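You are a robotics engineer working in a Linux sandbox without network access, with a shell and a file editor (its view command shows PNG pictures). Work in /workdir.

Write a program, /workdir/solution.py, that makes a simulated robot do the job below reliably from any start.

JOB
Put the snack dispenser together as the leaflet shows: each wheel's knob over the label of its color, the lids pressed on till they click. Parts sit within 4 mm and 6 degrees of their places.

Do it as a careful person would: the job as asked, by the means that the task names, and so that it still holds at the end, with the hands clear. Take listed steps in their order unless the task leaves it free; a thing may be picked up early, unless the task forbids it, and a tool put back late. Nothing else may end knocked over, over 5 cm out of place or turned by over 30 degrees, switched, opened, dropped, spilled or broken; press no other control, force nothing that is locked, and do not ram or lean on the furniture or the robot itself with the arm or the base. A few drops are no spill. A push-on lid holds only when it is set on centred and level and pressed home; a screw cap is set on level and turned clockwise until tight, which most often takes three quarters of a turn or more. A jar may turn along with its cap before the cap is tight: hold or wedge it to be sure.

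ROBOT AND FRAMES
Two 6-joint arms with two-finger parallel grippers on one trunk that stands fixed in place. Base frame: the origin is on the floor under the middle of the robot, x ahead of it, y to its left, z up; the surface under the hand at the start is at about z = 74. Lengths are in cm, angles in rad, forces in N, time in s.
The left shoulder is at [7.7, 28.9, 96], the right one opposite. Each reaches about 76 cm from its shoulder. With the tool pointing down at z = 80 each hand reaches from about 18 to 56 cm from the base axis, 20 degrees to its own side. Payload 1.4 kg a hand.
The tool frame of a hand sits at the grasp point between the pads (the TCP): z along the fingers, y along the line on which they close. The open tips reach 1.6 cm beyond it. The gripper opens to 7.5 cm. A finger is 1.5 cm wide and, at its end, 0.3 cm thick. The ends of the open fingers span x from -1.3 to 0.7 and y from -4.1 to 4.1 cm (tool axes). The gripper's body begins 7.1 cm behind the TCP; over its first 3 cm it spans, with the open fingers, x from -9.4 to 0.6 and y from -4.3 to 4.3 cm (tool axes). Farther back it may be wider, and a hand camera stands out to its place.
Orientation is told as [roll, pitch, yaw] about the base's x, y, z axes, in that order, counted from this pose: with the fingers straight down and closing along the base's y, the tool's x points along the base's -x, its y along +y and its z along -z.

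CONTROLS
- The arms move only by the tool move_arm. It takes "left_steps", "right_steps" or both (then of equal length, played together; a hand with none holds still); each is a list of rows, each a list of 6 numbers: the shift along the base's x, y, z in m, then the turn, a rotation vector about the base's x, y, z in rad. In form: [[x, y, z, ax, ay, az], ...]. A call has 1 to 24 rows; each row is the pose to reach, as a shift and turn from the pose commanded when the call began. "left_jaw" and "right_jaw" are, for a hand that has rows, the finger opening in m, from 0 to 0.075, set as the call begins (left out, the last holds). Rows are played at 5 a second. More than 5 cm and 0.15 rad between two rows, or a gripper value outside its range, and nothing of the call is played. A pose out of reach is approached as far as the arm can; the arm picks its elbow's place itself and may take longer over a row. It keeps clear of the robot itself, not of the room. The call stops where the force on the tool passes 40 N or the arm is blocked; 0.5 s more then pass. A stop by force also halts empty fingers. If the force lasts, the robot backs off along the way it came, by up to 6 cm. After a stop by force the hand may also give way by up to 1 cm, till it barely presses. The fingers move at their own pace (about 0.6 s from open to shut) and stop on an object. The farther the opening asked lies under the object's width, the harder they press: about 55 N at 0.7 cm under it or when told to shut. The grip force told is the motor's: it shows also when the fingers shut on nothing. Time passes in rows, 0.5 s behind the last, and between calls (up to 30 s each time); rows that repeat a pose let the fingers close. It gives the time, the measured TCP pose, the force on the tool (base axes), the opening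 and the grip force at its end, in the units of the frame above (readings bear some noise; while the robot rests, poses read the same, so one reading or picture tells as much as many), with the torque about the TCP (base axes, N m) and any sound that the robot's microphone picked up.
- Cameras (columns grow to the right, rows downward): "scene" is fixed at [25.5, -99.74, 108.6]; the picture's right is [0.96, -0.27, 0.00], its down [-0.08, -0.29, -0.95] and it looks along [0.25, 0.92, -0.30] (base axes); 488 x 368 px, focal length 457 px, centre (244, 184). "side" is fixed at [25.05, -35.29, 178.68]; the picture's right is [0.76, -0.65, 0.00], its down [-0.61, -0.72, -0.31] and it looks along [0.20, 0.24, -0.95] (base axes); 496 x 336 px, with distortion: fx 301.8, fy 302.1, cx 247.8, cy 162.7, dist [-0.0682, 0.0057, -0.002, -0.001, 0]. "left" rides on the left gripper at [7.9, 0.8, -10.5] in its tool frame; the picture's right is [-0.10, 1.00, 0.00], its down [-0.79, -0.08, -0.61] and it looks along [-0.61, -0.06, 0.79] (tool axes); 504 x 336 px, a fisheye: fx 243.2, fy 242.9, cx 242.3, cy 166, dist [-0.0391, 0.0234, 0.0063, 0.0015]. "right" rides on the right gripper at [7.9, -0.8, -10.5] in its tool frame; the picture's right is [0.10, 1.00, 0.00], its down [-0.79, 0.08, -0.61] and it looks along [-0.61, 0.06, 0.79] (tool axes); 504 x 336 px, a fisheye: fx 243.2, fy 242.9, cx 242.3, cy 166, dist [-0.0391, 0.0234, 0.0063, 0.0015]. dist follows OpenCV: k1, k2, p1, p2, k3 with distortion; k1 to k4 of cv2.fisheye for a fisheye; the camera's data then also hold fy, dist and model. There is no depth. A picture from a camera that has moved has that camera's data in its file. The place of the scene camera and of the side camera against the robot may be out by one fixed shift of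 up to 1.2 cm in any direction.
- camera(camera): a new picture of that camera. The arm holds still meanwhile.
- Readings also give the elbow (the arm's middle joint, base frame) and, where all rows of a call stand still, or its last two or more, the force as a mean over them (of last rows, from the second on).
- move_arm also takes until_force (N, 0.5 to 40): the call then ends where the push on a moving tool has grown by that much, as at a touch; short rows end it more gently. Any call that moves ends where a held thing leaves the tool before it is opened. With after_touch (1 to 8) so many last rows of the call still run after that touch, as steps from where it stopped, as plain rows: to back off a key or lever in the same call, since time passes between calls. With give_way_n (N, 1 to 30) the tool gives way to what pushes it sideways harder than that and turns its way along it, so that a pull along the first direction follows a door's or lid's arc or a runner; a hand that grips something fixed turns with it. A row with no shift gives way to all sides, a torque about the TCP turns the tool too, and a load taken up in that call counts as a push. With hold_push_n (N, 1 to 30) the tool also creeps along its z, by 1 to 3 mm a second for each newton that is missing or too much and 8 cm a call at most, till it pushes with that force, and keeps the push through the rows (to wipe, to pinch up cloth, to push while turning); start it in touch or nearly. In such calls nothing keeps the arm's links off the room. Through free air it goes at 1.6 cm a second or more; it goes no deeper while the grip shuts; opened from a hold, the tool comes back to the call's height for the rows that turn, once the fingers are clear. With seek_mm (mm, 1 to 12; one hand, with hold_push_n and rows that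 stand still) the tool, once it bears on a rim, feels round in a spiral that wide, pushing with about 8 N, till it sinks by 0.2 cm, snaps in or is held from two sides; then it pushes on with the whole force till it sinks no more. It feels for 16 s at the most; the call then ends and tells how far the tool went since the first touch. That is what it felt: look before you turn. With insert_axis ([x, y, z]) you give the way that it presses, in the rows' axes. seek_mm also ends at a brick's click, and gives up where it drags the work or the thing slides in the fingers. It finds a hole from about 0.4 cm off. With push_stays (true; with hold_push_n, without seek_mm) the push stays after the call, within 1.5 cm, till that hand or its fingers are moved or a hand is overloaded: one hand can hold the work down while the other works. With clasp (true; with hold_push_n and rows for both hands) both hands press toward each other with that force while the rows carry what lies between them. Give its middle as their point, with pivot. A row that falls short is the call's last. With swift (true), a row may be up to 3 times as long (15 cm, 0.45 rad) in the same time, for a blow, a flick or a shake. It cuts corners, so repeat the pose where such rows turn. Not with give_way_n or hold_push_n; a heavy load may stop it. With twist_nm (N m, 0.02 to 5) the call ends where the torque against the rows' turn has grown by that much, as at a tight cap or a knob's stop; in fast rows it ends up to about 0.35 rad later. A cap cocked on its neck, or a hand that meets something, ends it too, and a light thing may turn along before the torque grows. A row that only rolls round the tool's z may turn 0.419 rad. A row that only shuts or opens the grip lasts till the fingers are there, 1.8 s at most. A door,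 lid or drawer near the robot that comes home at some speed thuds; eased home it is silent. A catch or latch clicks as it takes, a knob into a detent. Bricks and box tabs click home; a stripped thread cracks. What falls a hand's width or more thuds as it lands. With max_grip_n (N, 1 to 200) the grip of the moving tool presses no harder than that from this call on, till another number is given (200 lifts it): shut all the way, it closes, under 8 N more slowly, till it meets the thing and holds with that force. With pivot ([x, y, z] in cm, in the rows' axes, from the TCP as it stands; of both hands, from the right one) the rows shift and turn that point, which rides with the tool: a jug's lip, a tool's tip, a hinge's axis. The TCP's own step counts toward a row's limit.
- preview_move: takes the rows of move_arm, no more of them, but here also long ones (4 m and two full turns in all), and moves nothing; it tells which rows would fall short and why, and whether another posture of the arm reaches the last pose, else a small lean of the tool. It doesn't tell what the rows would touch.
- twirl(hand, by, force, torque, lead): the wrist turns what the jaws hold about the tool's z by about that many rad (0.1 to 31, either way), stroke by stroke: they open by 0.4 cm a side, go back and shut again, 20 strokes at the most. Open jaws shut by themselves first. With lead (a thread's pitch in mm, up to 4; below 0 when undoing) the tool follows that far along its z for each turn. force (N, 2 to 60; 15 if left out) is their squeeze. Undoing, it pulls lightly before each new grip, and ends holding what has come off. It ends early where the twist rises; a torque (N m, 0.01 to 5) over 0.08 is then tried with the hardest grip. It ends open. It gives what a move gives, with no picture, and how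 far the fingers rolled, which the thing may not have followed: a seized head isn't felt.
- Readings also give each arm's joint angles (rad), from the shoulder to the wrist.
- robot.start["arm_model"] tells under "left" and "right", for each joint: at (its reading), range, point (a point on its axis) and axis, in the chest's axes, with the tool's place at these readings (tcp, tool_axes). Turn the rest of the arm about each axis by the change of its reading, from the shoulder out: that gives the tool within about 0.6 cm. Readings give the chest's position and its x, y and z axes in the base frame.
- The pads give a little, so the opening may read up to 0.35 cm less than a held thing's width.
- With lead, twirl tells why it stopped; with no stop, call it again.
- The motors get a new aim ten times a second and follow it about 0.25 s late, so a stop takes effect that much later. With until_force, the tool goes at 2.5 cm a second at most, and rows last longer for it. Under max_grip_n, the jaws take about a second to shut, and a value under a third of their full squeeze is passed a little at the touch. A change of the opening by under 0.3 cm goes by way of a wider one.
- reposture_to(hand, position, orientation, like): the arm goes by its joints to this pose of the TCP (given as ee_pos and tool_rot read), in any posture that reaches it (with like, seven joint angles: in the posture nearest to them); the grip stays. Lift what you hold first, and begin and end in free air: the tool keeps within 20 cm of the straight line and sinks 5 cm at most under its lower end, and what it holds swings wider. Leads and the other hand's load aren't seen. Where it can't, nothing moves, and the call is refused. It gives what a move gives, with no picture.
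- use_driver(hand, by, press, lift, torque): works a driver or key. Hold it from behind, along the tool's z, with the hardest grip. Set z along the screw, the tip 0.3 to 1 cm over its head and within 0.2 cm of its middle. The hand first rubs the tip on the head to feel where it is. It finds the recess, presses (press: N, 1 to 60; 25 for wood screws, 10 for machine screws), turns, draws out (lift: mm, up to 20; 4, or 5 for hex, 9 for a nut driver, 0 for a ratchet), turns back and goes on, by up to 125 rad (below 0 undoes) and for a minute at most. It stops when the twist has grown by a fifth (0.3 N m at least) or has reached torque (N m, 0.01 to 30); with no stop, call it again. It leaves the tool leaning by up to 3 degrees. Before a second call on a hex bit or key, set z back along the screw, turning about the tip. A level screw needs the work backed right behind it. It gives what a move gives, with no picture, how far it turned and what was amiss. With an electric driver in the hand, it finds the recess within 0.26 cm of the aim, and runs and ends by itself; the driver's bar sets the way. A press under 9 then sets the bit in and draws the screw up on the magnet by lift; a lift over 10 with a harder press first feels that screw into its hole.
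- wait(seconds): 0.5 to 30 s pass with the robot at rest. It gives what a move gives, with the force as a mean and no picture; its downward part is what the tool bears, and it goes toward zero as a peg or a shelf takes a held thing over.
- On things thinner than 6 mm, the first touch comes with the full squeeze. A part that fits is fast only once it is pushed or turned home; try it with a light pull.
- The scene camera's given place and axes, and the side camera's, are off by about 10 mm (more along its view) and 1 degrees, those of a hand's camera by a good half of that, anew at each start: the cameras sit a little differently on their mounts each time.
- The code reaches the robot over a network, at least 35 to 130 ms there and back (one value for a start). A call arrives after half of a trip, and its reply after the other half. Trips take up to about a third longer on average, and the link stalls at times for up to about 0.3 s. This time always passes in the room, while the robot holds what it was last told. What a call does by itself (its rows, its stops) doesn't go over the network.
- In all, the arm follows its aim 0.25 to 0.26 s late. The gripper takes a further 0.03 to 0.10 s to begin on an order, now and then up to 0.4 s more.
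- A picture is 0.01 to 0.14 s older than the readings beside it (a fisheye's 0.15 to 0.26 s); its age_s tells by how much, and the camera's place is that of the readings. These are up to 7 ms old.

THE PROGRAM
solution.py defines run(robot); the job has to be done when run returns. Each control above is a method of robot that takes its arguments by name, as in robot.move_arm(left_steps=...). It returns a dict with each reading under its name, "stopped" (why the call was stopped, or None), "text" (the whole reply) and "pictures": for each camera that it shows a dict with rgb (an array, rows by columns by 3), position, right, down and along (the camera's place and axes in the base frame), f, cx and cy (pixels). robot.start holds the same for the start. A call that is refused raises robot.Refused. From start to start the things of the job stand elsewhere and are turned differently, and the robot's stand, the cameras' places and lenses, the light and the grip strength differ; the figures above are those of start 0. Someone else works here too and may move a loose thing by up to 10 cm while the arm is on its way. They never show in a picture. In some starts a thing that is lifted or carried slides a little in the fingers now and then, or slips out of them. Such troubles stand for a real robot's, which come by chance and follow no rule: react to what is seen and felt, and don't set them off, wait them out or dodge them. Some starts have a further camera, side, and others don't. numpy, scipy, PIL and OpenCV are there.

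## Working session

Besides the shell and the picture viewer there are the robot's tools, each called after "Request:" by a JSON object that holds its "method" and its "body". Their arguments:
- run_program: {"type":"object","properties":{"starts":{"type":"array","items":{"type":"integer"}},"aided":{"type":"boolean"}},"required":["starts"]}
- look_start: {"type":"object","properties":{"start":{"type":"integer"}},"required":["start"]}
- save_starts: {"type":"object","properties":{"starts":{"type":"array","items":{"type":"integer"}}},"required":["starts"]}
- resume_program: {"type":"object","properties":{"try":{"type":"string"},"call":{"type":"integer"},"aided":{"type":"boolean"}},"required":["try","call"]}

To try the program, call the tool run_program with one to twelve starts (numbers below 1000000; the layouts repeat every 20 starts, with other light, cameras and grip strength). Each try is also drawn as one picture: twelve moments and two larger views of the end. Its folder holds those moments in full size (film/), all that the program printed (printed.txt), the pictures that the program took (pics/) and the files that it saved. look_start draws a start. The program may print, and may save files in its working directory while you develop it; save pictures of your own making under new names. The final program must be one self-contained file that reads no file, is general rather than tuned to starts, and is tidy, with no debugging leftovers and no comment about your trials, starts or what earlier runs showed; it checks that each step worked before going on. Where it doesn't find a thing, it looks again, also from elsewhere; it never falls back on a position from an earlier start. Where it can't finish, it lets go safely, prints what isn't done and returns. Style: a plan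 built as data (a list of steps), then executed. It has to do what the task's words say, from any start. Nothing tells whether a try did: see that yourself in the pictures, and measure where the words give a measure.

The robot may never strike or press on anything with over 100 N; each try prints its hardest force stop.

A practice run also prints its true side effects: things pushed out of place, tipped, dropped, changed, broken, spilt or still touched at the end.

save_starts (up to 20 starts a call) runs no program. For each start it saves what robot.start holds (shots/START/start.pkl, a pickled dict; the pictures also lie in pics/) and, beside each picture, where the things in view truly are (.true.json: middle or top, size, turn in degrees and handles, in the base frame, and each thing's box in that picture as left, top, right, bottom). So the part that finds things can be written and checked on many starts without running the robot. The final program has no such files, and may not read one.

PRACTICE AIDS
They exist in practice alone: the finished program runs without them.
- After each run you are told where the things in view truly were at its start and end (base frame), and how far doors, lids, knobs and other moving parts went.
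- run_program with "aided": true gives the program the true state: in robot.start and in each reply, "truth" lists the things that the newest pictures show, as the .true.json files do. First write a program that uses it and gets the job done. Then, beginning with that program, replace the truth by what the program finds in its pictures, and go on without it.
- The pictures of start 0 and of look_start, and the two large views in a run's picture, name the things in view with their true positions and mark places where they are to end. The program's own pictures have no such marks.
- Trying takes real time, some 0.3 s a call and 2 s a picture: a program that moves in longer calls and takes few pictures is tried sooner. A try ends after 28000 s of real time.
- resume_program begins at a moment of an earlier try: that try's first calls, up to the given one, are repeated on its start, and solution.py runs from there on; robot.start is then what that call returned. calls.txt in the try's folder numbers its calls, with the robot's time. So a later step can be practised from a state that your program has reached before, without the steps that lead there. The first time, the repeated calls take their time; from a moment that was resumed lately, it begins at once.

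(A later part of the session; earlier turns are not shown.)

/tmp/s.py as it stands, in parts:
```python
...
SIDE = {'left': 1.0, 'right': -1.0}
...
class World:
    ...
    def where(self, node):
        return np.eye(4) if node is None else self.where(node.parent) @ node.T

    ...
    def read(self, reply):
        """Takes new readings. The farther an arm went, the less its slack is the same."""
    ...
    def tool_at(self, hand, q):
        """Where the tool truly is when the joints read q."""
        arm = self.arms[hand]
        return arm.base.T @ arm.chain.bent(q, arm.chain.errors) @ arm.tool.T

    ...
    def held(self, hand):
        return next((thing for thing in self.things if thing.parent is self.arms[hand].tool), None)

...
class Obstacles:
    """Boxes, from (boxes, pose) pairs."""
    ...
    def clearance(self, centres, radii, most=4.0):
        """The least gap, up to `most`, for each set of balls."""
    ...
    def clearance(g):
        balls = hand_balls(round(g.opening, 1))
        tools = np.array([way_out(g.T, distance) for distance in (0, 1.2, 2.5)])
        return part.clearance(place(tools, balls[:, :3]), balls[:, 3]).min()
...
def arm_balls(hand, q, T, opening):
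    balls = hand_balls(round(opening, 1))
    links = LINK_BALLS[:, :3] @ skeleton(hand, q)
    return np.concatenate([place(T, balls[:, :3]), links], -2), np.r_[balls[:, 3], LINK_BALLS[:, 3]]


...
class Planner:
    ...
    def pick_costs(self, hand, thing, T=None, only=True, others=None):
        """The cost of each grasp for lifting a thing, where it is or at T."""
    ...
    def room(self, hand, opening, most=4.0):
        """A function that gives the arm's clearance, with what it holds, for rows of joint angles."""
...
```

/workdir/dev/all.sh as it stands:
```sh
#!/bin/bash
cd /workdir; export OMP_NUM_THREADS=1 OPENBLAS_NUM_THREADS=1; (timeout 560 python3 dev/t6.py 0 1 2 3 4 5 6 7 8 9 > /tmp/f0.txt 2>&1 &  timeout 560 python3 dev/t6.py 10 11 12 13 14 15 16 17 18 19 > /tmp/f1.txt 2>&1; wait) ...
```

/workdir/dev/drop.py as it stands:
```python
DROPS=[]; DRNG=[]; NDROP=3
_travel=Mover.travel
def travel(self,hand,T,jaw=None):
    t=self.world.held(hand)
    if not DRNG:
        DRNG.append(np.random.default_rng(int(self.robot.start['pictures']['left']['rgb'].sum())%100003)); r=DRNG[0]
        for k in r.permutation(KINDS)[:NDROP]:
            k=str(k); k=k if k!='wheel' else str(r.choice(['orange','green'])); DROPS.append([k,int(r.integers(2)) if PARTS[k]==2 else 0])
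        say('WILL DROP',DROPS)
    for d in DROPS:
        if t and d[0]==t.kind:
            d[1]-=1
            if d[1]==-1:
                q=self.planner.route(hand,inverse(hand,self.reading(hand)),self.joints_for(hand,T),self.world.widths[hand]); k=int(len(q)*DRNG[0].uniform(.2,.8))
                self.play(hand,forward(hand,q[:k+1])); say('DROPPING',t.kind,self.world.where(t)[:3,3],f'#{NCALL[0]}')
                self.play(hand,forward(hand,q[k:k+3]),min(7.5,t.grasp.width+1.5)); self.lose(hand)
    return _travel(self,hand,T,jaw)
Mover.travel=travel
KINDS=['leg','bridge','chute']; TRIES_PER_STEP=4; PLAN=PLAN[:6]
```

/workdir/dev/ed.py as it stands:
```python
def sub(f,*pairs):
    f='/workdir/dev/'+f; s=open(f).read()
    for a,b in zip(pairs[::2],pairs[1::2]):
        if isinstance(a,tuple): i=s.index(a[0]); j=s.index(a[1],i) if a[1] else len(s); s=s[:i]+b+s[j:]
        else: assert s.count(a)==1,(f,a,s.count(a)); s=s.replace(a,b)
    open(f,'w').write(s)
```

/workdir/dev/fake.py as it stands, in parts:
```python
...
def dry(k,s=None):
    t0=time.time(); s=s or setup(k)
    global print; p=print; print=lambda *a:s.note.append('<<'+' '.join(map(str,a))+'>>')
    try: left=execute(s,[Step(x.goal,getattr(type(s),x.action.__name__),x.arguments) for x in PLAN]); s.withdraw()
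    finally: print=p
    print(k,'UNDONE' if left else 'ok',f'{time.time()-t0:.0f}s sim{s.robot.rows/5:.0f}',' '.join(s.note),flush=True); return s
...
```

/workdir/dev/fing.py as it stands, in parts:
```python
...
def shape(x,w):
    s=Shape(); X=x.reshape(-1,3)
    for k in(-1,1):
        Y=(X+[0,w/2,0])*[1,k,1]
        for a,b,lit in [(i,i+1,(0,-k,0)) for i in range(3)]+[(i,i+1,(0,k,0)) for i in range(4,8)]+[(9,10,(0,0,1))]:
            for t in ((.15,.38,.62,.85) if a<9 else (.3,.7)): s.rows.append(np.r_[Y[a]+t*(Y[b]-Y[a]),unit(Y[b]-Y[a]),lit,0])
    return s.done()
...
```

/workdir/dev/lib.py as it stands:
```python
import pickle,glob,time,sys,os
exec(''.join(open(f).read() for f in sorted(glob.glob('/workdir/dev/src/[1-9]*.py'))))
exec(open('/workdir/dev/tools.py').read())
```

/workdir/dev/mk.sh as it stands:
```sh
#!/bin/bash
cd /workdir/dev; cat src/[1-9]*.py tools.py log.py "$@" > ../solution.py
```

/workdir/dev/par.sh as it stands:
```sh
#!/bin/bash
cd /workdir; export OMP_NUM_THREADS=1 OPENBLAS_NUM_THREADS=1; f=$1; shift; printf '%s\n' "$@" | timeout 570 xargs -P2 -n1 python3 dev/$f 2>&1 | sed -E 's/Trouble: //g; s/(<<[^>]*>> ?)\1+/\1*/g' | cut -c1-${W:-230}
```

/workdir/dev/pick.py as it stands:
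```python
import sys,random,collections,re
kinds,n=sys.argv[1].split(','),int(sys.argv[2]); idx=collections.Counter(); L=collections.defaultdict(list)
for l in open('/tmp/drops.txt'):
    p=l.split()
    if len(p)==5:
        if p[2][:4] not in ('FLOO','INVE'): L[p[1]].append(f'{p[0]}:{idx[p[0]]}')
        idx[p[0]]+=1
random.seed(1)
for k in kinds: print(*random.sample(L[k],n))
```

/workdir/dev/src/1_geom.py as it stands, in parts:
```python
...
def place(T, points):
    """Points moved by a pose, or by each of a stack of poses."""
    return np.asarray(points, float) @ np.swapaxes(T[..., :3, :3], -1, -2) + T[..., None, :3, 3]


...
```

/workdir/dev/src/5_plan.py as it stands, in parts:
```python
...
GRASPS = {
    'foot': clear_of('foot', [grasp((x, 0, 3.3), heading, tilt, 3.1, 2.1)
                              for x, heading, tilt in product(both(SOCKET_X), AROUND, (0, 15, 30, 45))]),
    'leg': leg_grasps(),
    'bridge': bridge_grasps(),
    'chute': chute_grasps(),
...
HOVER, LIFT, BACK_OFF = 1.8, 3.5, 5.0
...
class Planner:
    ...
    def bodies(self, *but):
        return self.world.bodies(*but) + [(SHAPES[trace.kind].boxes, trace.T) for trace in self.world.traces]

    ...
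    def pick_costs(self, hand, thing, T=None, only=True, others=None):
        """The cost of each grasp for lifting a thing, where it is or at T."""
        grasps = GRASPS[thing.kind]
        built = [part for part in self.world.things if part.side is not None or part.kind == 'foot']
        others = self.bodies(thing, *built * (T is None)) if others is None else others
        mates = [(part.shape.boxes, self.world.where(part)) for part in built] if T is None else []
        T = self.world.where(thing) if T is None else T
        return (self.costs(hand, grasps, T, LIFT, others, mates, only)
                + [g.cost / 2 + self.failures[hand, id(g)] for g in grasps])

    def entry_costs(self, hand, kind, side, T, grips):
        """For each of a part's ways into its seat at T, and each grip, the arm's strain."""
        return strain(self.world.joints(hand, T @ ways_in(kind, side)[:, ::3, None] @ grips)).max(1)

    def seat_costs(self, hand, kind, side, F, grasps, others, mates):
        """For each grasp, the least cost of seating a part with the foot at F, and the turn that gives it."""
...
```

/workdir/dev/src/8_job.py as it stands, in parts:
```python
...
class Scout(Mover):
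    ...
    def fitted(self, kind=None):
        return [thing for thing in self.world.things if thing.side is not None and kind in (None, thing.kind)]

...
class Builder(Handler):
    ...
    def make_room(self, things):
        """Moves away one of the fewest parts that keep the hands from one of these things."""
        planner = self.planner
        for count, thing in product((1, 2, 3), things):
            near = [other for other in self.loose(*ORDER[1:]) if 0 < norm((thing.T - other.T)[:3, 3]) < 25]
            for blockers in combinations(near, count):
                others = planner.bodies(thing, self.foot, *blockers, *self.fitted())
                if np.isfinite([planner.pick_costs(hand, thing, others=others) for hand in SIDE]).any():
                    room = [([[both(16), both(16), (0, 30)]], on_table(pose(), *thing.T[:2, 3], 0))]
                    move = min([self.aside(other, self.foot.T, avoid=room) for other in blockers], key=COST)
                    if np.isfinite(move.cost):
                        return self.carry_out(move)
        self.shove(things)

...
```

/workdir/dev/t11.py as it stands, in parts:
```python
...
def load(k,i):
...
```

View /workdir/v/end.png

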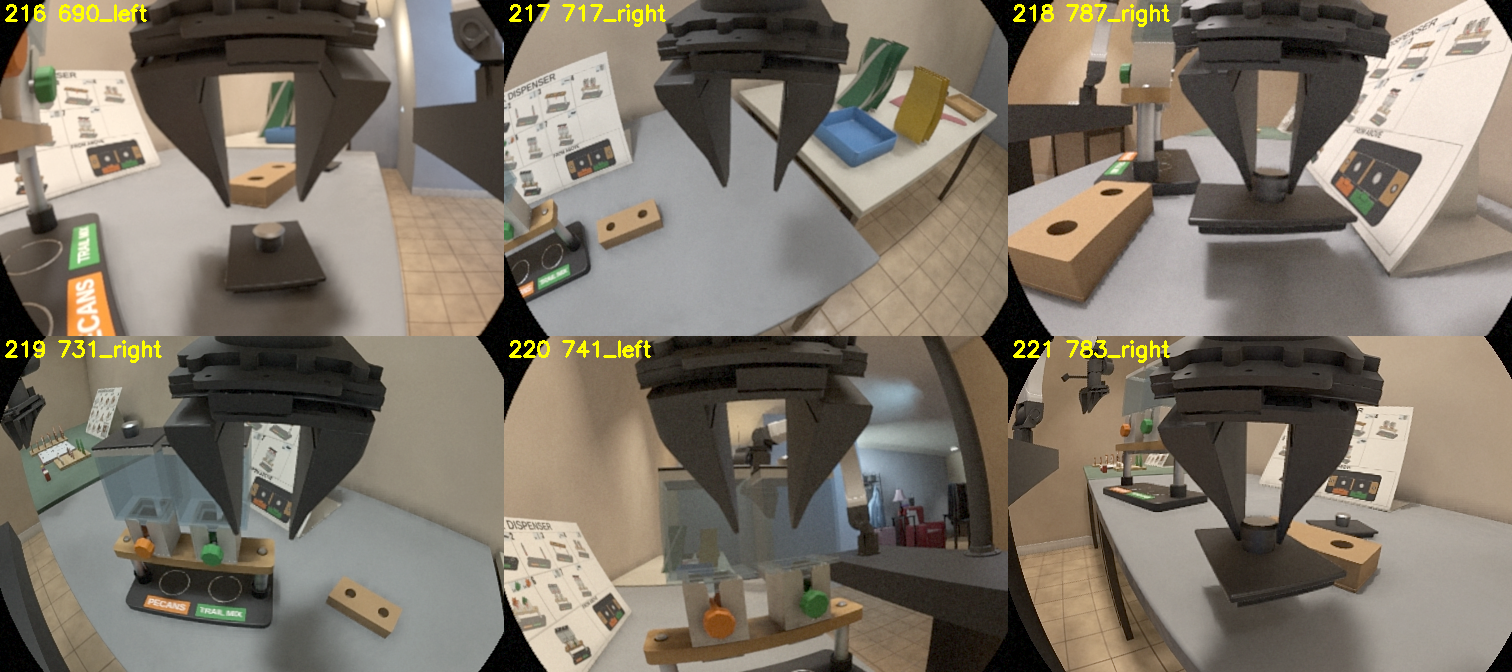

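```bash
cd /workdir; cat > dev/seq.py <<'E'
import sys,glob,cv2,json,numpy as np
d=glob.glob(f'/workdir/runs/{sys.argv[1]}')[0]
calls=[(int(l.split()[0]),l.split()[1]) for l in open(d+'/calls.txt') if 'camera' in l]
fs=sorted([f for f in glob.glob(d+'/pics/*.png') if not f.split('/')[-1].startswith('000_')],key=lambda f:int(f.split('/')[-1].split('_')[0]))
if len(sys.argv)==2:
    print(' '.join(f"{i}{f.split('_')[-1][0]}#{c}({','.join('%.0f'%x for x in json.load(open(f[:-4]+'.json'))['position'])})" for i,((c,t),f) in enumerate(zip(calls,fs))))
else:
    T=[]
    for i in map(int,sys.argv[2:]):
        im=np.ascontiguousarray((255*(cv2.imread(fs[i])[::-1,::-1]/255.)**.7).astype(np.uint8)); cv2.putText(im,f'{i} #{calls[i][0]} t{calls[i][1]}',(4,20),0,.7,(0,255,255),2); T.append(im)
    T+=[np.zeros_like(T[0])]*(-len(T)%3); cv2.imwrite('/workdir/v/a.png',np.vstack([np.hstack(T[i:i+3]) for i in range(0,len(T),3)]))
E
python3 dev/seq.py 029_start217 | fold -w 200; python3 dev/seq.py 029_start221 | fold -w 200
```

```text
0l#4(18,43,109) 1l#7(28,20,110) 2l#10(36,17,108) 3l#13(37,39,108) 4l#16(31,50,109) 5l#19(22,30,108) 6r#22(19,-44,109) 7r#25(28,-20,110) 8r#28(36,-17,108) 9r#31(37,-39,108) 10r#34(31,-50,108) 11r#37(22
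,-31,107) 12r#41(48,-18,88) 13r#44(49,-17,86) 14r#47(50,-17,84) 15r#56(50,-17,87) 16r#60(31,-46,88) 17r#66(28,-48,88) 18r#70(36,-27,91) 19r#73(37,-27,88) 20r#76(38,-27,86) 21r#81(38,-27,90) 22r#86(37,
-7,92) 23l#88(40,32,108) 24r#91(37,-7,91) 25l#93(40,32,108) 26r#102(37,-7,88) 27r#106(36,-8,92) 28l#108(40,32,108) 29r#112(37,-34,93) 30r#115(38,-34,91) 31r#118(39,-34,88) 32r#127(39,-34,92) 33r#131(3
9,-22,94) 34l#133(38,5,93) 35r#136(39,-22,93) 36l#138(38,5,93) 37r#148(39,-22,90) 38r#152(38,-22,94) 39l#154(38,5,93) 40r#159(28,-18,88) 41r#162(29,-17,85) 42r#165(29,-16,83) 43r#170(29,-16,86) 44r#17
4(49,-19,97) 45l#176(54,20,94) 46r#179(50,-20,96) 47l#181(54,20,94) 48r#190(50,-19,93) 49r#194(50,-21,97) 50l#196(54,20,94) 51r#201(31,-28,91) 52r#204(32,-29,88) 53r#207(33,-30,86) 54r#212(33,-30,89) 
55r#217(35,-7,100) 56l#219(43,23,101) 57r#222(35,-7,99) 58l#224(43,23,101) 59r#232(35,-7,96) 60r#236(33,-7,100) 61l#238(44,23,101) 62l#244(30,20,80) 63l#247(32,22,78) 64l#250(33,23,77) 65l#254(33,23,8
0) 66l#259(36,-14,91) 67r#261(44,-38,102) 68l#264(36,-14,90) 69r#266(44,-38,102) 70l#274(36,-14,87) 71l#278(32,-15,89) 72r#280(44,-38,102) 73r#286(25,7,85) 74r#289(25,8,82) 75r#292(26,9,81) 76r#299(26
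,9,84) 77r#304(30,-7,101) 78l#306(51,25,102) 79r#309(30,-7,100) 80l#311(51,25,102) 81r#325(30,-7,93) 82r#329(27,-7,97) 83l#331(51,25,102) 84l#336(22,10,86) 85l#339(23,10,84) 86l#342(24,10,82) 87l#347(
24,10,85) 88l#350(27,10,85) 89l#358(26,12,86) 90r#364(38,-17,83) 91r#367(39,-15,81) 92l#375(19,43,109) 93l#378(28,20,110) 94l#381(36,17,108) 95l#384(37,39,107) 96l#387(31,50,108) 97l#390(22,30,108) 98
l#393(44,22,100) 99l#396(44,22,100) 100r#399(18,-45,108) 101r#402(29,-20,110) 102r#405(37,-17,107) 103r#408(38,-39,107) 104r#411(32,-50,108) 105r#414(23,-31,107) 106r#419(37,-17,85) 107r#422(36,-15,82
) 108r#425(36,-14,80) 109r#430(36,-14,84) 110r#435(31,-17,101) 111l#437(48,11,101) 112r#440(31,-17,100) 113l#442(48,11,101) 114r#454(31,-17,93) 115r#458(29,-17,97) 116l#460(48,11,101) 117l#466(31,6,85
) 118l#469(33,7,83) 119l#472(35,8,81) 120l#477(34,8,84) 121l#482(46,2,101) 122r#484(43,-42,101) 123l#487(46,1,103) 124r#489(43,-42,101) 125l#506(46,2,98) 126l#510(46,6,101) 127r#512(43,-42,101) 128l#5
17(55,40,88) 129l#520(56,39,86) 130l#523(58,38,84) 131l#531(58,38,87) 132l#536(33,-0,105) 133r#538(39,-34,111) 134l#541(32,1,100) 135r#543(39,-34,111) 136l#559(33,-0,101) 137l#563(30,-1,105) 138r#565(
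40,-34,111) 139r#570(39,-42,84) 140r#573(40,-43,81) 141r#576(41,-44,80) 142r#585(41,-44,83) 143r#590(37,-14,110) 144l#592(37,22,117) 145r#595(37,-13,108) 146l#597(37,22,117) 147r#606(37,-13,107) 148r#
610(35,-14,111) 149l#612(37,22,117) 150r#616(23,-42,84) 151r#619(24,-41,81) 152r#622(25,-40,80) 153r#627(25,-40,83) 154r#632(38,-22,110) 155l#634(48,17,110) 156r#637(38,-22,108) 157l#639(48,17,110) 15
8r#651(38,-22,106) 159r#655(35,-23,110) 160l#657(48,17,110) 161l#661(19,43,109) 162l#664(46,21,98) 163l#667(46,21,98) 164r#670(20,-43,109) 165r#673(45,-37,99) 166r#676(46,-37,98)
0l#5(19,43,109) 1l#8(28,20,110) 2l#11(36,17,108) 3l#14(37,40,108) 4l#17(31,50,108) 5l#20(22,30,107) 6r#23(18,-43,109) 7r#26(28,-20,110) 8r#29(36,-17,108) 9r#32(37,-39,108) 10r#35(31,-50,109) 11r#38(22
,-31,107) 12l#42(34,-0,86) 13l#45(34,-1,83) 14l#48(34,-2,81) 15l#57(34,-2,84) 16l#61(33,39,85) 17l#69(32,40,85) 18r#73(40,-12,88) 19r#76(41,-12,85) 20r#79(42,-11,83) 21r#89(40,-10,83) 22r#93(38,-10,83
) 23r#97(37,-10,83) 24r#101(35,-10,83) 25r#105(33,-11,88) 26l#109(26,16,90) 27l#112(27,16,87) 28l#115(28,16,85) 29l#123(28,16,88) 30l#127(40,47,89) 31l#137(39,47,89) 32r#141(41,-25,91) 33r#144(41,-25,
88) 34r#147(42,-25,86) 35r#152(40,-22,86) 36r#156(37,-19,86) 37r#160(35,-16,86) 38r#164(33,-13,86) 39r#168(31,-12,91) 40r#171(29,-46,91) 41r#174(31,-46,89) 42r#177(31,-46,87) 43r#183(31,-45,90) 44r#18
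8(31,0,92) 45l#190(27,52,89) 46r#193(31,0,91) 47l#195(27,52,89) 48r#208(32,0,88) 49r#212(31,-1,92) 50l#214(27,52,89) 51r#218(30,-32,94) 52r#221(31,-32,91) 53r#224(32,-32,89) 54r#230(32,-32,92) 55r#234
(33,-16,94) 56l#236(44,18,93) 57r#239(33,-16,93) 58l#241(44,18,93) 59r#250(33,-16,90) 60r#254(33,-17,94) 61l#256(44,18,93) 62l#261(31,40,86) 63l#264(33,40,83) 64l#267(34,39,81) 65l#271(34,39,85) 66l#2
76(38,14,95) 67r#278(44,-27,101) 68l#281(38,14,94) 69r#283(44,-27,101) 70l#293(38,14,91) 71l#297(38,15,95) 72r#299(44,-27,101) 73l#303(43,33,89) 74l#306(45,33,86) 75l#309(46,32,84) 76l#318(46,32,87) 7
7l#323(28,-5,98) 78r#325(43,-31,101) 79l#328(29,-5,96) 80r#330(43,-31,101) 81l#340(29,-5,93) 82l#344(26,-6,97) 83r#346(43,-31,101) 84l#351(53,24,91) 85l#354(53,22,88) 86l#357(53,22,86) 87l#366(53,22,8
9) 88l#371(27,4,100) 89r#373(47,-27,104) 90l#376(27,4,100) 91r#378(47,-27,104) 92l#388(27,4,96) 93l#392(26,4,100) 94r#394(47,-27,104) 95l#399(35,46,85) 96l#402(36,46,82) 97l#405(37,46,80) 98l#414(19,4
3,110) 99l#417(28,21,110) 100l#420(36,18,108) 101l#423(37,40,108) 102l#426(31,50,108) 103l#429(22,31,108) 104l#432(39,20,101) 105l#435(21,61,96) 106r#438(18,-43,109) 107r#441(28,-20,110) 108r#444(36,-
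17,108) 109r#447(36,-39,108) 110r#450(31,-50,108) 111r#453(21,-30,108) 112l#457(34,45,85) 113l#460(35,45,82) 114l#463(37,46,80) 115l#472(36,45,84) 116l#477(22,2,101) 117r#479(46,-25,102) 118l#482(22,2
,100) 119r#484(46,-25,102) 120l#499(22,2,93) 121l#503(20,1,97) 122r#505(46,-25,102) 123l#509(53,15,85) 124l#512(54,14,82) 125l#515(54,13,80) 126l#519(54,13,83) 127l#523(33,30,84) 128l#533(33,27,84) 12
9l#536(36,40,95) 130l#539(36,39,92) 131l#542(36,39,90) 132l#547(36,38,93) 133l#553(42,-5,109) 134r#555(43,-35,102) 135l#558(42,-5,107) 136r#560(43,-35,102) 137l#573(42,-5,101) 138l#577(41,-5,105) 139r
#579(43,-35,102) 140l#585(28,29,90) 141l#588(29,28,88) 142l#591(30,28,86) 143l#596(30,28,89) 144l#601(39,9,105) 145r#603(43,-29,98) 146l#606(38,7,107) 147r#608(43,-29,98) 148l#622(39,9,102) 149l#626(3
8,12,105) 150r#628(43,-29,98) 151r#633(48,-12,91) 152r#636(50,-12,88) 153r#639(51,-12,86) 154r#648(51,-12,90) 155r#652(44,-35,90) 156r#659(43,-38,90) 157l#665(22,-18,85) 158l#668(25,-18,82) 159l#671(2
6,-18,81) 160l#680(26,-18,84) 161l#686(36,20,101) 162r#688(48,-30,101) 163l#691(35,21,97) 164r#693(48,-30,101) 165l#710(36,20,97) 166l#714(35,24,100) 167r#716(48,-30,101) 168r#722(22,-51,84) 169r#725(
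23,-51,82) 170r#728(24,-50,80) 171r#733(24,-50,83) 172r#737(36,-8,110) 173r#740(36,-8,108) 174r#748(36,-8,107) 175r#752(35,-11,111) 176r#756(46,-22,84) 177r#759(46,-23,82) 178r#762(47,-24,80) 179r#766
(47,-24,83) 180r#771(38,-17,109) 181l#773(48,20,109) 182r#776(38,-17,108) 183l#778(48,20,109) 184r#785(38,-17,107) 185r#789(37,-20,111) 186l#791(48,20,109) 187l#795(18,43,110) 188l#798(45,28,105) 189l
#801(45,28,105) 190r#804(18,-43,109) 191r#807(45,-30,98) 192r#810(45,-30,98)
```

```bash
cd /workdir; python3 dev/seq.py 029_start217 88 89 90 91 101 106 107 108 109; cp v/a.png v/b.png; sed -n 364,374p runs/029_start217/calls.txt; python3 dev/seq.py 029_start221 95 96 97 104 112 115; sed -n 404,414p runs/029_start221/calls.txt
```

```text
364 504.5 s camera
365 506.5 s move_arm
366 507.3 s move_arm
367 507.4 s camera
368 509.3 s move_arm
369 510.7 s move_arm
370 512.7 s move_arm
371 515.0 s move_arm
372 520.4 s move_arm
373 521.6 s move_arm
374 522.4 s move_arm
404 534.2 s move_arm
405 534.3 s camera
406 535.2 s move_arm
407 536.8 s move_arm
408 538.6 s move_arm
409 539.4 s move_arm
410 540.8 s move_arm
411 541.7 s move_arm
412 545.1 s move_arm
413 545.9 s move_arm
414 546.0 s camera
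```

View /workdir/v/b.png

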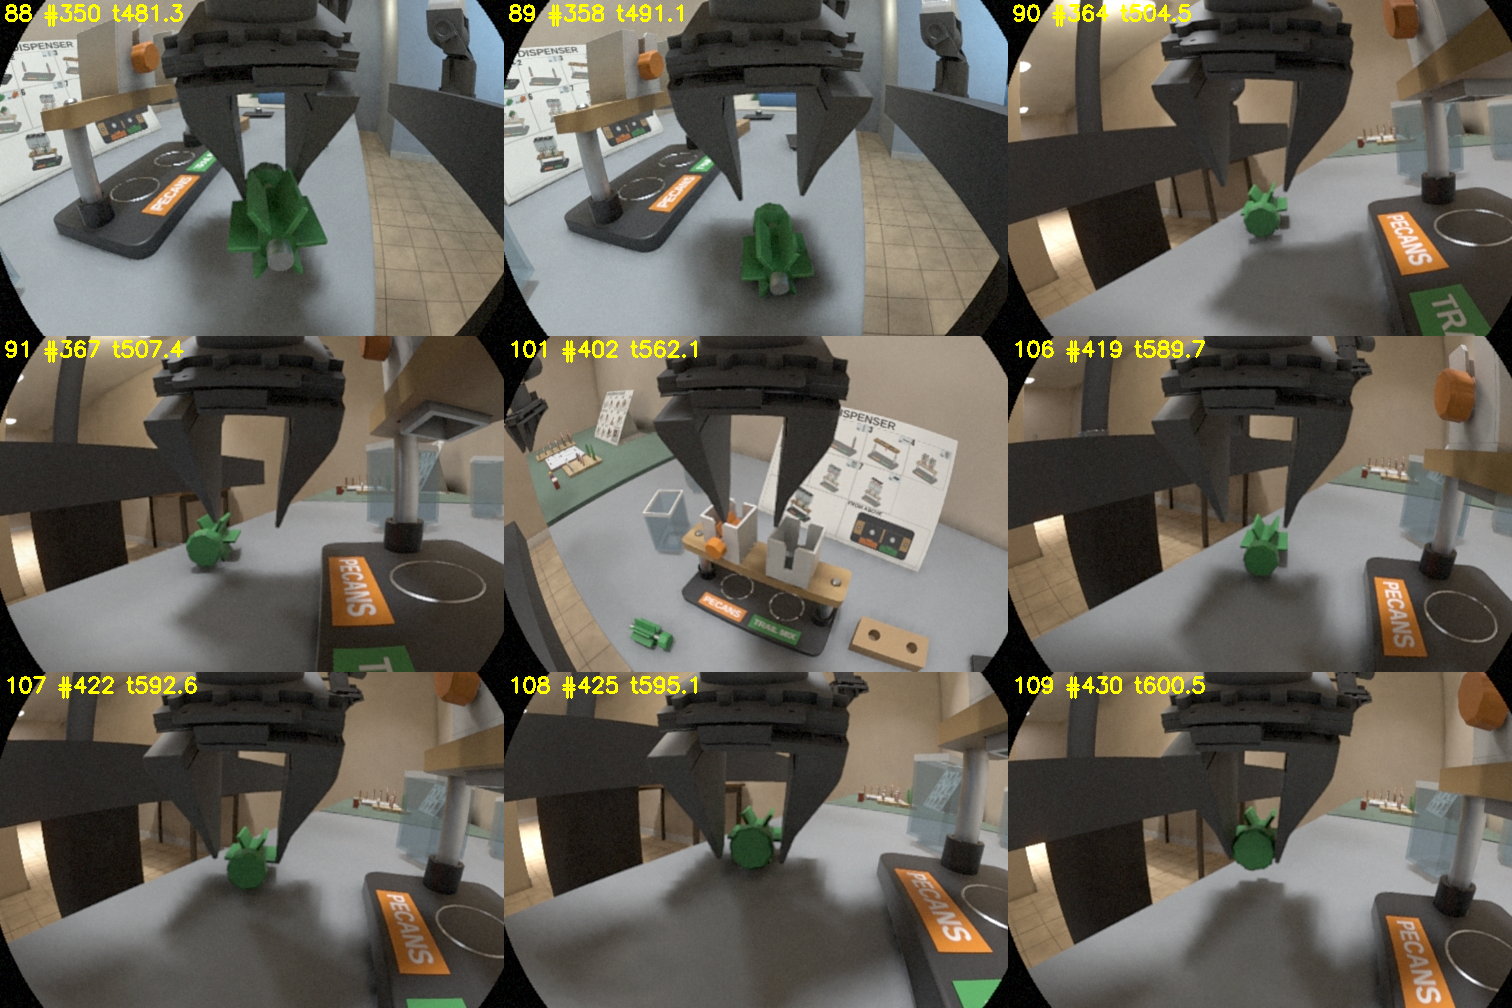

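View /workdir/v/a.png

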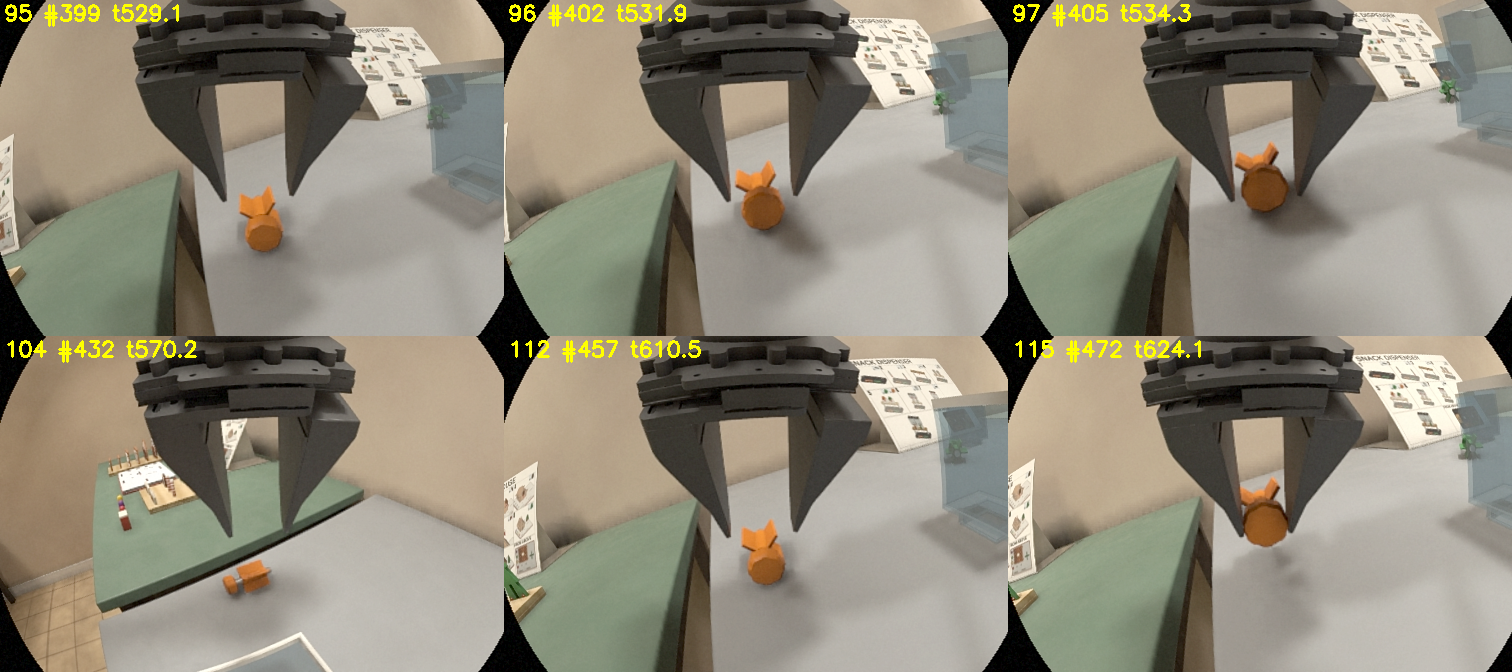

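```bash
cd /workdir/dev; python3 - <<'E'
from ed import sub
sub('src/5_plan.py',
('''        """The cost of each grasp for lifting a thing, where it is or at T."""''','''    def entry_costs'''),
'''        """The cost of each grasp for lifting a thing, where it is or at T.

        Only as a last resort does the hand pass close to what is built, for a thing that has fallen there.
        """
        grasps, here = GRASPS[thing.kind], self.world.where(thing)
        costs = self.costs(hand, grasps, here if T is None else T, LIFT,
                           self.bodies(thing) if others is None else others, only=only)
        if T is None and others is None:
            built = [part for part in self.world.things if part.side is not None or part.kind == 'foot']
            mates = [(part.shape.boxes, self.world.where(part)) for part in built]
            costs = np.minimum(costs, 6 + self.costs(hand, grasps, here, LIFT, self.bodies(thing, *built), mates, only))
        return costs + [g.cost / 2 + self.failures[hand, id(g)] for g in grasps]

''')
E
grep -n "pick_costs" src/*.py | cut -c1-170
```

```text
src/5_plan.py:250:    def pick_costs(self, hand, thing, T=None, only=True, others=None):
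src/8_job.py:327:        costs = {hand: onward[hand] + self.planner.pick_costs(hand, thing, T, np.isfinite(onward[hand]), others)
src/8_job.py:337:        return 10 + min(20, *[self.planner.pick_costs(hand, thing, T, upright).min() for hand in SIDE])
src/8_job.py:342:        picks = {hand: planner.pick_costs(hand, thing) for hand in SIDE}
src/8_job.py:355:                puts = cost + picks[hand] + planner.pick_costs(hand, thing, T, cost + picks[hand] < best.cost)
src/8_job.py:367:                if np.isfinite([planner.pick_costs(hand, thing, others=others) for hand in SIDE]).any():
src/8_job.py:386:            then = min(*[planner.pick_costs(hand, thing, shifted(T, run * way)).min() for hand in SIDE],
src/8_job.py:423:            now, then = [min(self.planner.pick_costs(hand, thing, others=others).min() for hand in SIDE)
```

```bash
cd /workdir/dev; python3 - <<'E'
from ed import sub
sub('src/5_plan.py',
('''    def pick_costs(''','''    def entry_costs'''),
'''    def pick_costs(self, hand, thing, T=None, only=True, others=None, without=()):
        """The cost of each grasp for lifting a thing, where it is or at T, among the things that are there or others.

        Only as a last resort does the hand pass close to what is built, for a thing that has fallen there.
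        """
        grasps, here = GRASPS[thing.kind], self.world.where(thing)
        costs = self.costs(hand, grasps, here if T is None else T, LIFT,
                           self.bodies(thing, *without) if others is None else others, only=only)
        if T is None and others is None:
            built = [part for part in self.world.things if part.side is not None or part.kind == 'foot']
            mates = [(part.shape.boxes, self.world.where(part)) for part in built]
            close = self.costs(hand, grasps, here, LIFT, self.bodies(thing, *without, *built), mates, only)
            costs = np.minimum(costs, close + 6)
        return costs + [g.cost / 2 + self.failures[hand, id(g)] for g in grasps]

''')
sub('src/8_job.py',
'''        planner = self.planner
        for count, thing in product((1, 2, 3), things):''','''        for count, thing in product((1, 2, 3), things):''',
'''                others = planner.bodies(thing, self.foot, *blockers, *self.fitted())
                if np.isfinite([planner.pick_costs(hand, thing, others=others) for hand in SIDE]).any():
''',
'''                if np.isfinite([self.planner.pick_costs(hand, thing, without=blockers) for hand in SIDE]).any():
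''')
E
cat src/[1-9]*.py > /tmp/s.py; python3 lint.py /tmp/s.py; cd ..; dev/all.sh
```

```text
2378 lines; long: []
0 ok 33s sim653 e28 briR20>T fooR15>(46,-12,-135) fooR15>(43,-1,175) legR30 legR20 briR20 chuL40 chuL40>T chuL30 oraL15>T oraL39 greL12>T greL44 canL40 canL69p lidR30 lidR40
1 ok 36s sim603 e27 briR20>T fooR15>(43,-14,-126) fooR0>(42,-2,-176) legR30 legR20 briR20 chuL40 chuL30 oraL39 greL52p>T greR25 canL50 canR45p>T <<['carry_out', 'set_down', 'set_down', 'travel'] right held canister ends [-0.79  3.5 ] [[64.0, -13.0, 88.0], [41.0, 11.0, 88.0]] [[0.3, 0.9, -0.5, 0.4, -0.3, 0.4], [1.0, 0.7, -0.3, 0.
2 ok 28s sim600 e23 briL20>T fooR15>(43,-2,170) legR30 legR20 briL30 chuL40 chuL50>T chuL30 oraL15>T oraL45 greL19>T greL37 canL50 canL30 lidR30 lidR40
3 ok 19s sim547 e19 fooR30>(51,1,-108) fooL30>(44,1,-78) legR30 legR20 briL30 chuL40 chuL10 oraL15>T oraL37 greL39 canL50 canL40 lidR40 lidR40
4 ok 31s sim562 e20 briL20>T fooL30>(40,5,180) legL30 legR20 briL20 chuL30 chuL10 oraL44 greL12>T greL44 canL20 canL30 lidR40 lidR30(nowatch)
5 ok 19s sim524 e27 legR40 legR20 briL30 chuL40 chuL20 oraL29>T oraL44 greL15>T greR37 canL50 canL50 lidR40 lidR40
6 ok 27s sim578 e33 briL20>T fooR30>(48,-4,155) legR40 legR20 briL30 chuL50 chuL30 canL30>T oraL47p>T oraL38 greL25 canL60 canL60>T canL40 lidR40 lidR40
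7 ok 27s sim574 e24 briR30>T fooR15>(44,-2,-177) legR40 legR20 briR20 chuL40 chuR30 oraL15>T oraL37 greL12>T greL44 canL45p canL40 lidR40 lidR30
8 ok 26s sim600 e28 briR20>T fooL45>(44,-2,175) legR30 legR20 briR20 chuL50 chuL20 oraL49>T oraL32 greL0>T greL37 canL50 canL40 lidR40 lidR30
9 ok 24s sim621 e28 briR20>T fooR30>(48,9,-111) fooL15>(40,1,-81) legR30 legR30 briR20 chuL30 chuL20 oraL15>T oraL37 greL0>T greL44 canL60 canL45p>T canL30 lidR30 lidR40
10 ok 20s sim582 e21 briL20>T fooR15>(41,1,-174) legR30 legR20 briL20 chuL30 chuL20 oraL27>T oraL39 greL37 canL40 canL30 lidR30 lidR40
11 ok 30s sim629 e27 briL20>T fooR15>(42,0,-41) chuR40>T legR30 legR30 briL20 chuR30 chuL40>T chuL20 oraL15>T oraL25 greL39 canL40 canL45p>T canL20 lidR40 lidR40
12 ok 21s sim537 e25 greR37>T legR30 legR20 briR30 chuR40 chuL30 canL20>T oraL45p>T oraL37 greL44 canL60 canL50 lidR40 lidR40
13 ok 28s sim608 e24 canL20>T fooL15>(51,4,-45) fooR30>(43,-0,-85) legR30 legR20 briL30 chuL40 chuL20 oraL0>T oraL37 greL15>T greR37 canL50 canL50 lidR40 lidR30
14 ok 26s sim577 e18 fooR15>(45,-6,-44) fooR30>(42,1,-24) legR30 legR20 briL20 chuR50 chuL30 oraL15>T oraL12 greL12>T greR37 canL40 canL40>T canL20 lidR40 lidR40
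15 ok 31s sim599 e23 briL20>T fooL0>(36,-3,123) fooR15>(39,-0,143) legR20 legR20 briL20 chuL30 chuL10 oraL39 greL44 canL45p>T canL40 canL55p>T canL20 lidR30(nowatch) lidR40
16 ok 21s sim536 e25 chuL20>T fooL15>(51,4,-37) fooR30>(43,-1,-77) legR30 legR20 briR20 chuL40 chuL30 oraL23 greL44 canL50 canL60 lidR40 lidR40
17 ok 19s sim500 e23 legR30 legR20 briR10 chuL50 chuL70 oraR39 greR30>T greL44 canL60 canL55p lidR40 lidR40
18 ok 25s sim585 e31 briR20>T fooR30>(50,3,-111) fooL0>(43,3,-81) legR40 legR20 briR30 chuL30 chuL20 oraL44 greL27>T greL37 canL40 canL40 lidR40 lidR40
19 ok 23s sim582 e24 briR20>T fooL0>(40,-0,-29) legR30 legR20 briR20 chuL30 chuL20 oraL15>T oraR45 greL12 canL40 canL20 lidR30 lidR40
```

```bash
cd /workdir/dev; ./par.sh t11.py $(python3 pick.py leg,bridge,chute 12) | cut -c1-150
```

```text
18 OK 5s #6 leg lie1@3 (43,-22) legR40 legR30
5 OK 8s #3 leg up@7 (47,7) legL20>T legL20
3 OK 5s #1 leg up (49,-14) legR30 legR20
8 OK 5s #6 leg up (54,-21) legR30 legR20
15 OK 2s #11 leg lie1 (41,-17) legR30
2 OK 6s #11 leg up@9 (32,-0) legR10>T legR20
14 OK 6s #4 leg up@7 (34,4) legR20>T legR20
12 OK 4s #6 leg up@8 (53,-21) legR30
15 OK 10s #5 leg lie1 (48,-11) legR30>TL legR20 legR15
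6 OK 1s #10 leg up (46,-19) legR20
15 OK 1s #9 leg up (42,-13) legR20
2 OK 5s #5 leg up (51,-22) legR30 legR20
0 OK 2s #15 bridge lean[_0.__-0.6__0.8]@2 (43,-8) briR37p>T
14 OK 3s #11 bridge lean[-0.___0.3__0.9]@2 (33,-8) briR19p>T
16 OK 7s #14 bridge lean[-0.__-0.3__0.9]@2 (32,11) briL35p>T
17 OK 2s #10 bridge up (37,-8) briL15p>T
0 OK 9s #0 bridge up (52,-46) fooR15>(46,-12,-135) fooR15>(43,-1,175) legR30 legR20 briR20
9 OK 3s #12 bridge lean[_0.1_-0.2__1._]@2 (34,-4) briR20>T
2 OK 3s #14 bridge lean[-0.1_-0.1__1._]@2 (41,10) briL27x>T
8 OK 8s #2 bridge up (37,-29) fooL45>(44,-2,175) legR30 legR20 briR30x
11 OK 2s #1 bridge lean[0.__0.3_1._]@2 (35,-4) briL34>T
0 OK 1s #14 bridge lean[0.1_0.2_1._]@2 (54,-40) briR36
0 OK 5s #13 bridge lean[0.__0.5_0.9]@2 (53,-44) PUSHbrir11:up(54,-34) <<the bridge had to be pushed clear>> briR15x
11 OK 7s #7 chute up (56,-15) legR30 legR30 briL20 chuR40
0 OK 9s #2 bridge up (52,-45) fooR15>(46,-12,-135) fooR15>(43,-1,175) legR30 legR20 briR20
19 OK 3s #22 chute lie2 (35,34) chuL15>TL chuL50
6 OK 4s #16 chute lie2 (50,13) chuL0>TL chuL40 chuL50
11 OK 1s #31 chute up (51,22) chuL20
0 OK 1s #23 chute up (53,35) chuL30
6 OK 3s #17 chute up@17 (50,-7) chuR30>T
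12 OK 1s #19 chute up (32,20) chuR40
15 OK 8s #18 chute lean[-0.___1.__-0.1]@3 (44,3) canL45p>T chuL20 chuL21>TL chuL50
14 OK 4s #13 chute up (33,28) chuL30
16 OK 9s #0 chute up (51,19) fooL15>(51,4,-37) fooR30>(43,-1,-77) legR30 legR20 briR20 chuL40 chuL30
6 OK 6s #20 chute lie2 (36,-19) chuR15>TL chuR10
10 OK 1s #18 chute up (44,20) chuL30
```

```bash
cd /workdir; grep '^1 ' /tmp/f0.txt | fold -w 220; cat > /tmp/dbg.py <<'E'
exec(open('/workdir/dev/fake.py').read())
_r=Planner.route
def route(self,hand,a,b,o):
    W=self.world; held=W.held(hand)
    if self.room(hand,o)(a[None])[0]<0:
        T=W.tool_at(hand,a[None]); c,r=arm_balls(hand,a[None],T,o); L=place(W.where(held),held.shape.skin)[None] if held else None
        sys.stdout.write(f'{hand} o={o} held {held and held.kind} '+str([(t.kind,t.side,round(Obstacles([(t.shape.boxes,W.where(t))]).clearance(c,r)[0],2),held and round(Obstacles([(t.shape.boxes,W.where(t))]).clearance(L,0)[0],2)) for t in W.things if t is not held and min(Obstacles([(t.shape.boxes,W.where(t))]).clearance(c,r)[0],Obstacles([(t.shape.boxes,W.where(t))]).clearance(L,0)[0] if held else 9)<1])+'\n')
    return _r(self,hand,a,b,o)
Planner.route=route
dry(1)
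E
OMP_NUM_THREADS=1 python3 /tmp/dbg.py | cut -c1-400
```

```text
1 ok 36s sim603 e27 briR20>T fooR15>(43,-14,-126) fooR0>(42,-2,-176) legR30 legR20 briR20 chuL40 chuL30 oraL39 greL52p>T greR25 canL50 canR45p>T <<['carry_out', 'set_down', 'set_down', 'travel'] right held canister ends 
[-0.79  3.5 ] [[64.0, -13.0, 88.0], [41.0, 11.0, 88.0]] [[0.3, 0.9, -0.5, 0.4, -0.3, 0.4], [1.0, 0.7, -0.3, 0.5, -0.6, 0.7]]>> <<Trouble: no free way for the right arm>>>T canR30 lidR30 lidR40
right o=0.3 held canister [('leaflet', None, np.float64(4.0), np.float64(-0.79))]
1 ok 37s sim603 e27 briR20>T fooR15>(43,-14,-126) fooR0>(42,-2,-176) legR30 legR20 briR20 chuL40 chuL30 oraL39 greL52p>T greR25 canL50 canR45p>T <<Trouble: no free way for the right arm>>>T canR30 lidR30 lidR40
```

```bash
cd /workdir/dev; sed -i "s/^KINDS=.*/KINDS=['wheel','canister','lid']; TRIES_PER_STEP=5; NotFound.tries=5/" drop.py; tail -1 drop.py; ./mk.sh drop.py; python3 -c "import ast;ast.parse(open('../solution.py').read())"
```

```text
KINDS=['wheel','canister','lid']; TRIES_PER_STEP=5; NotFound.tries=5
```

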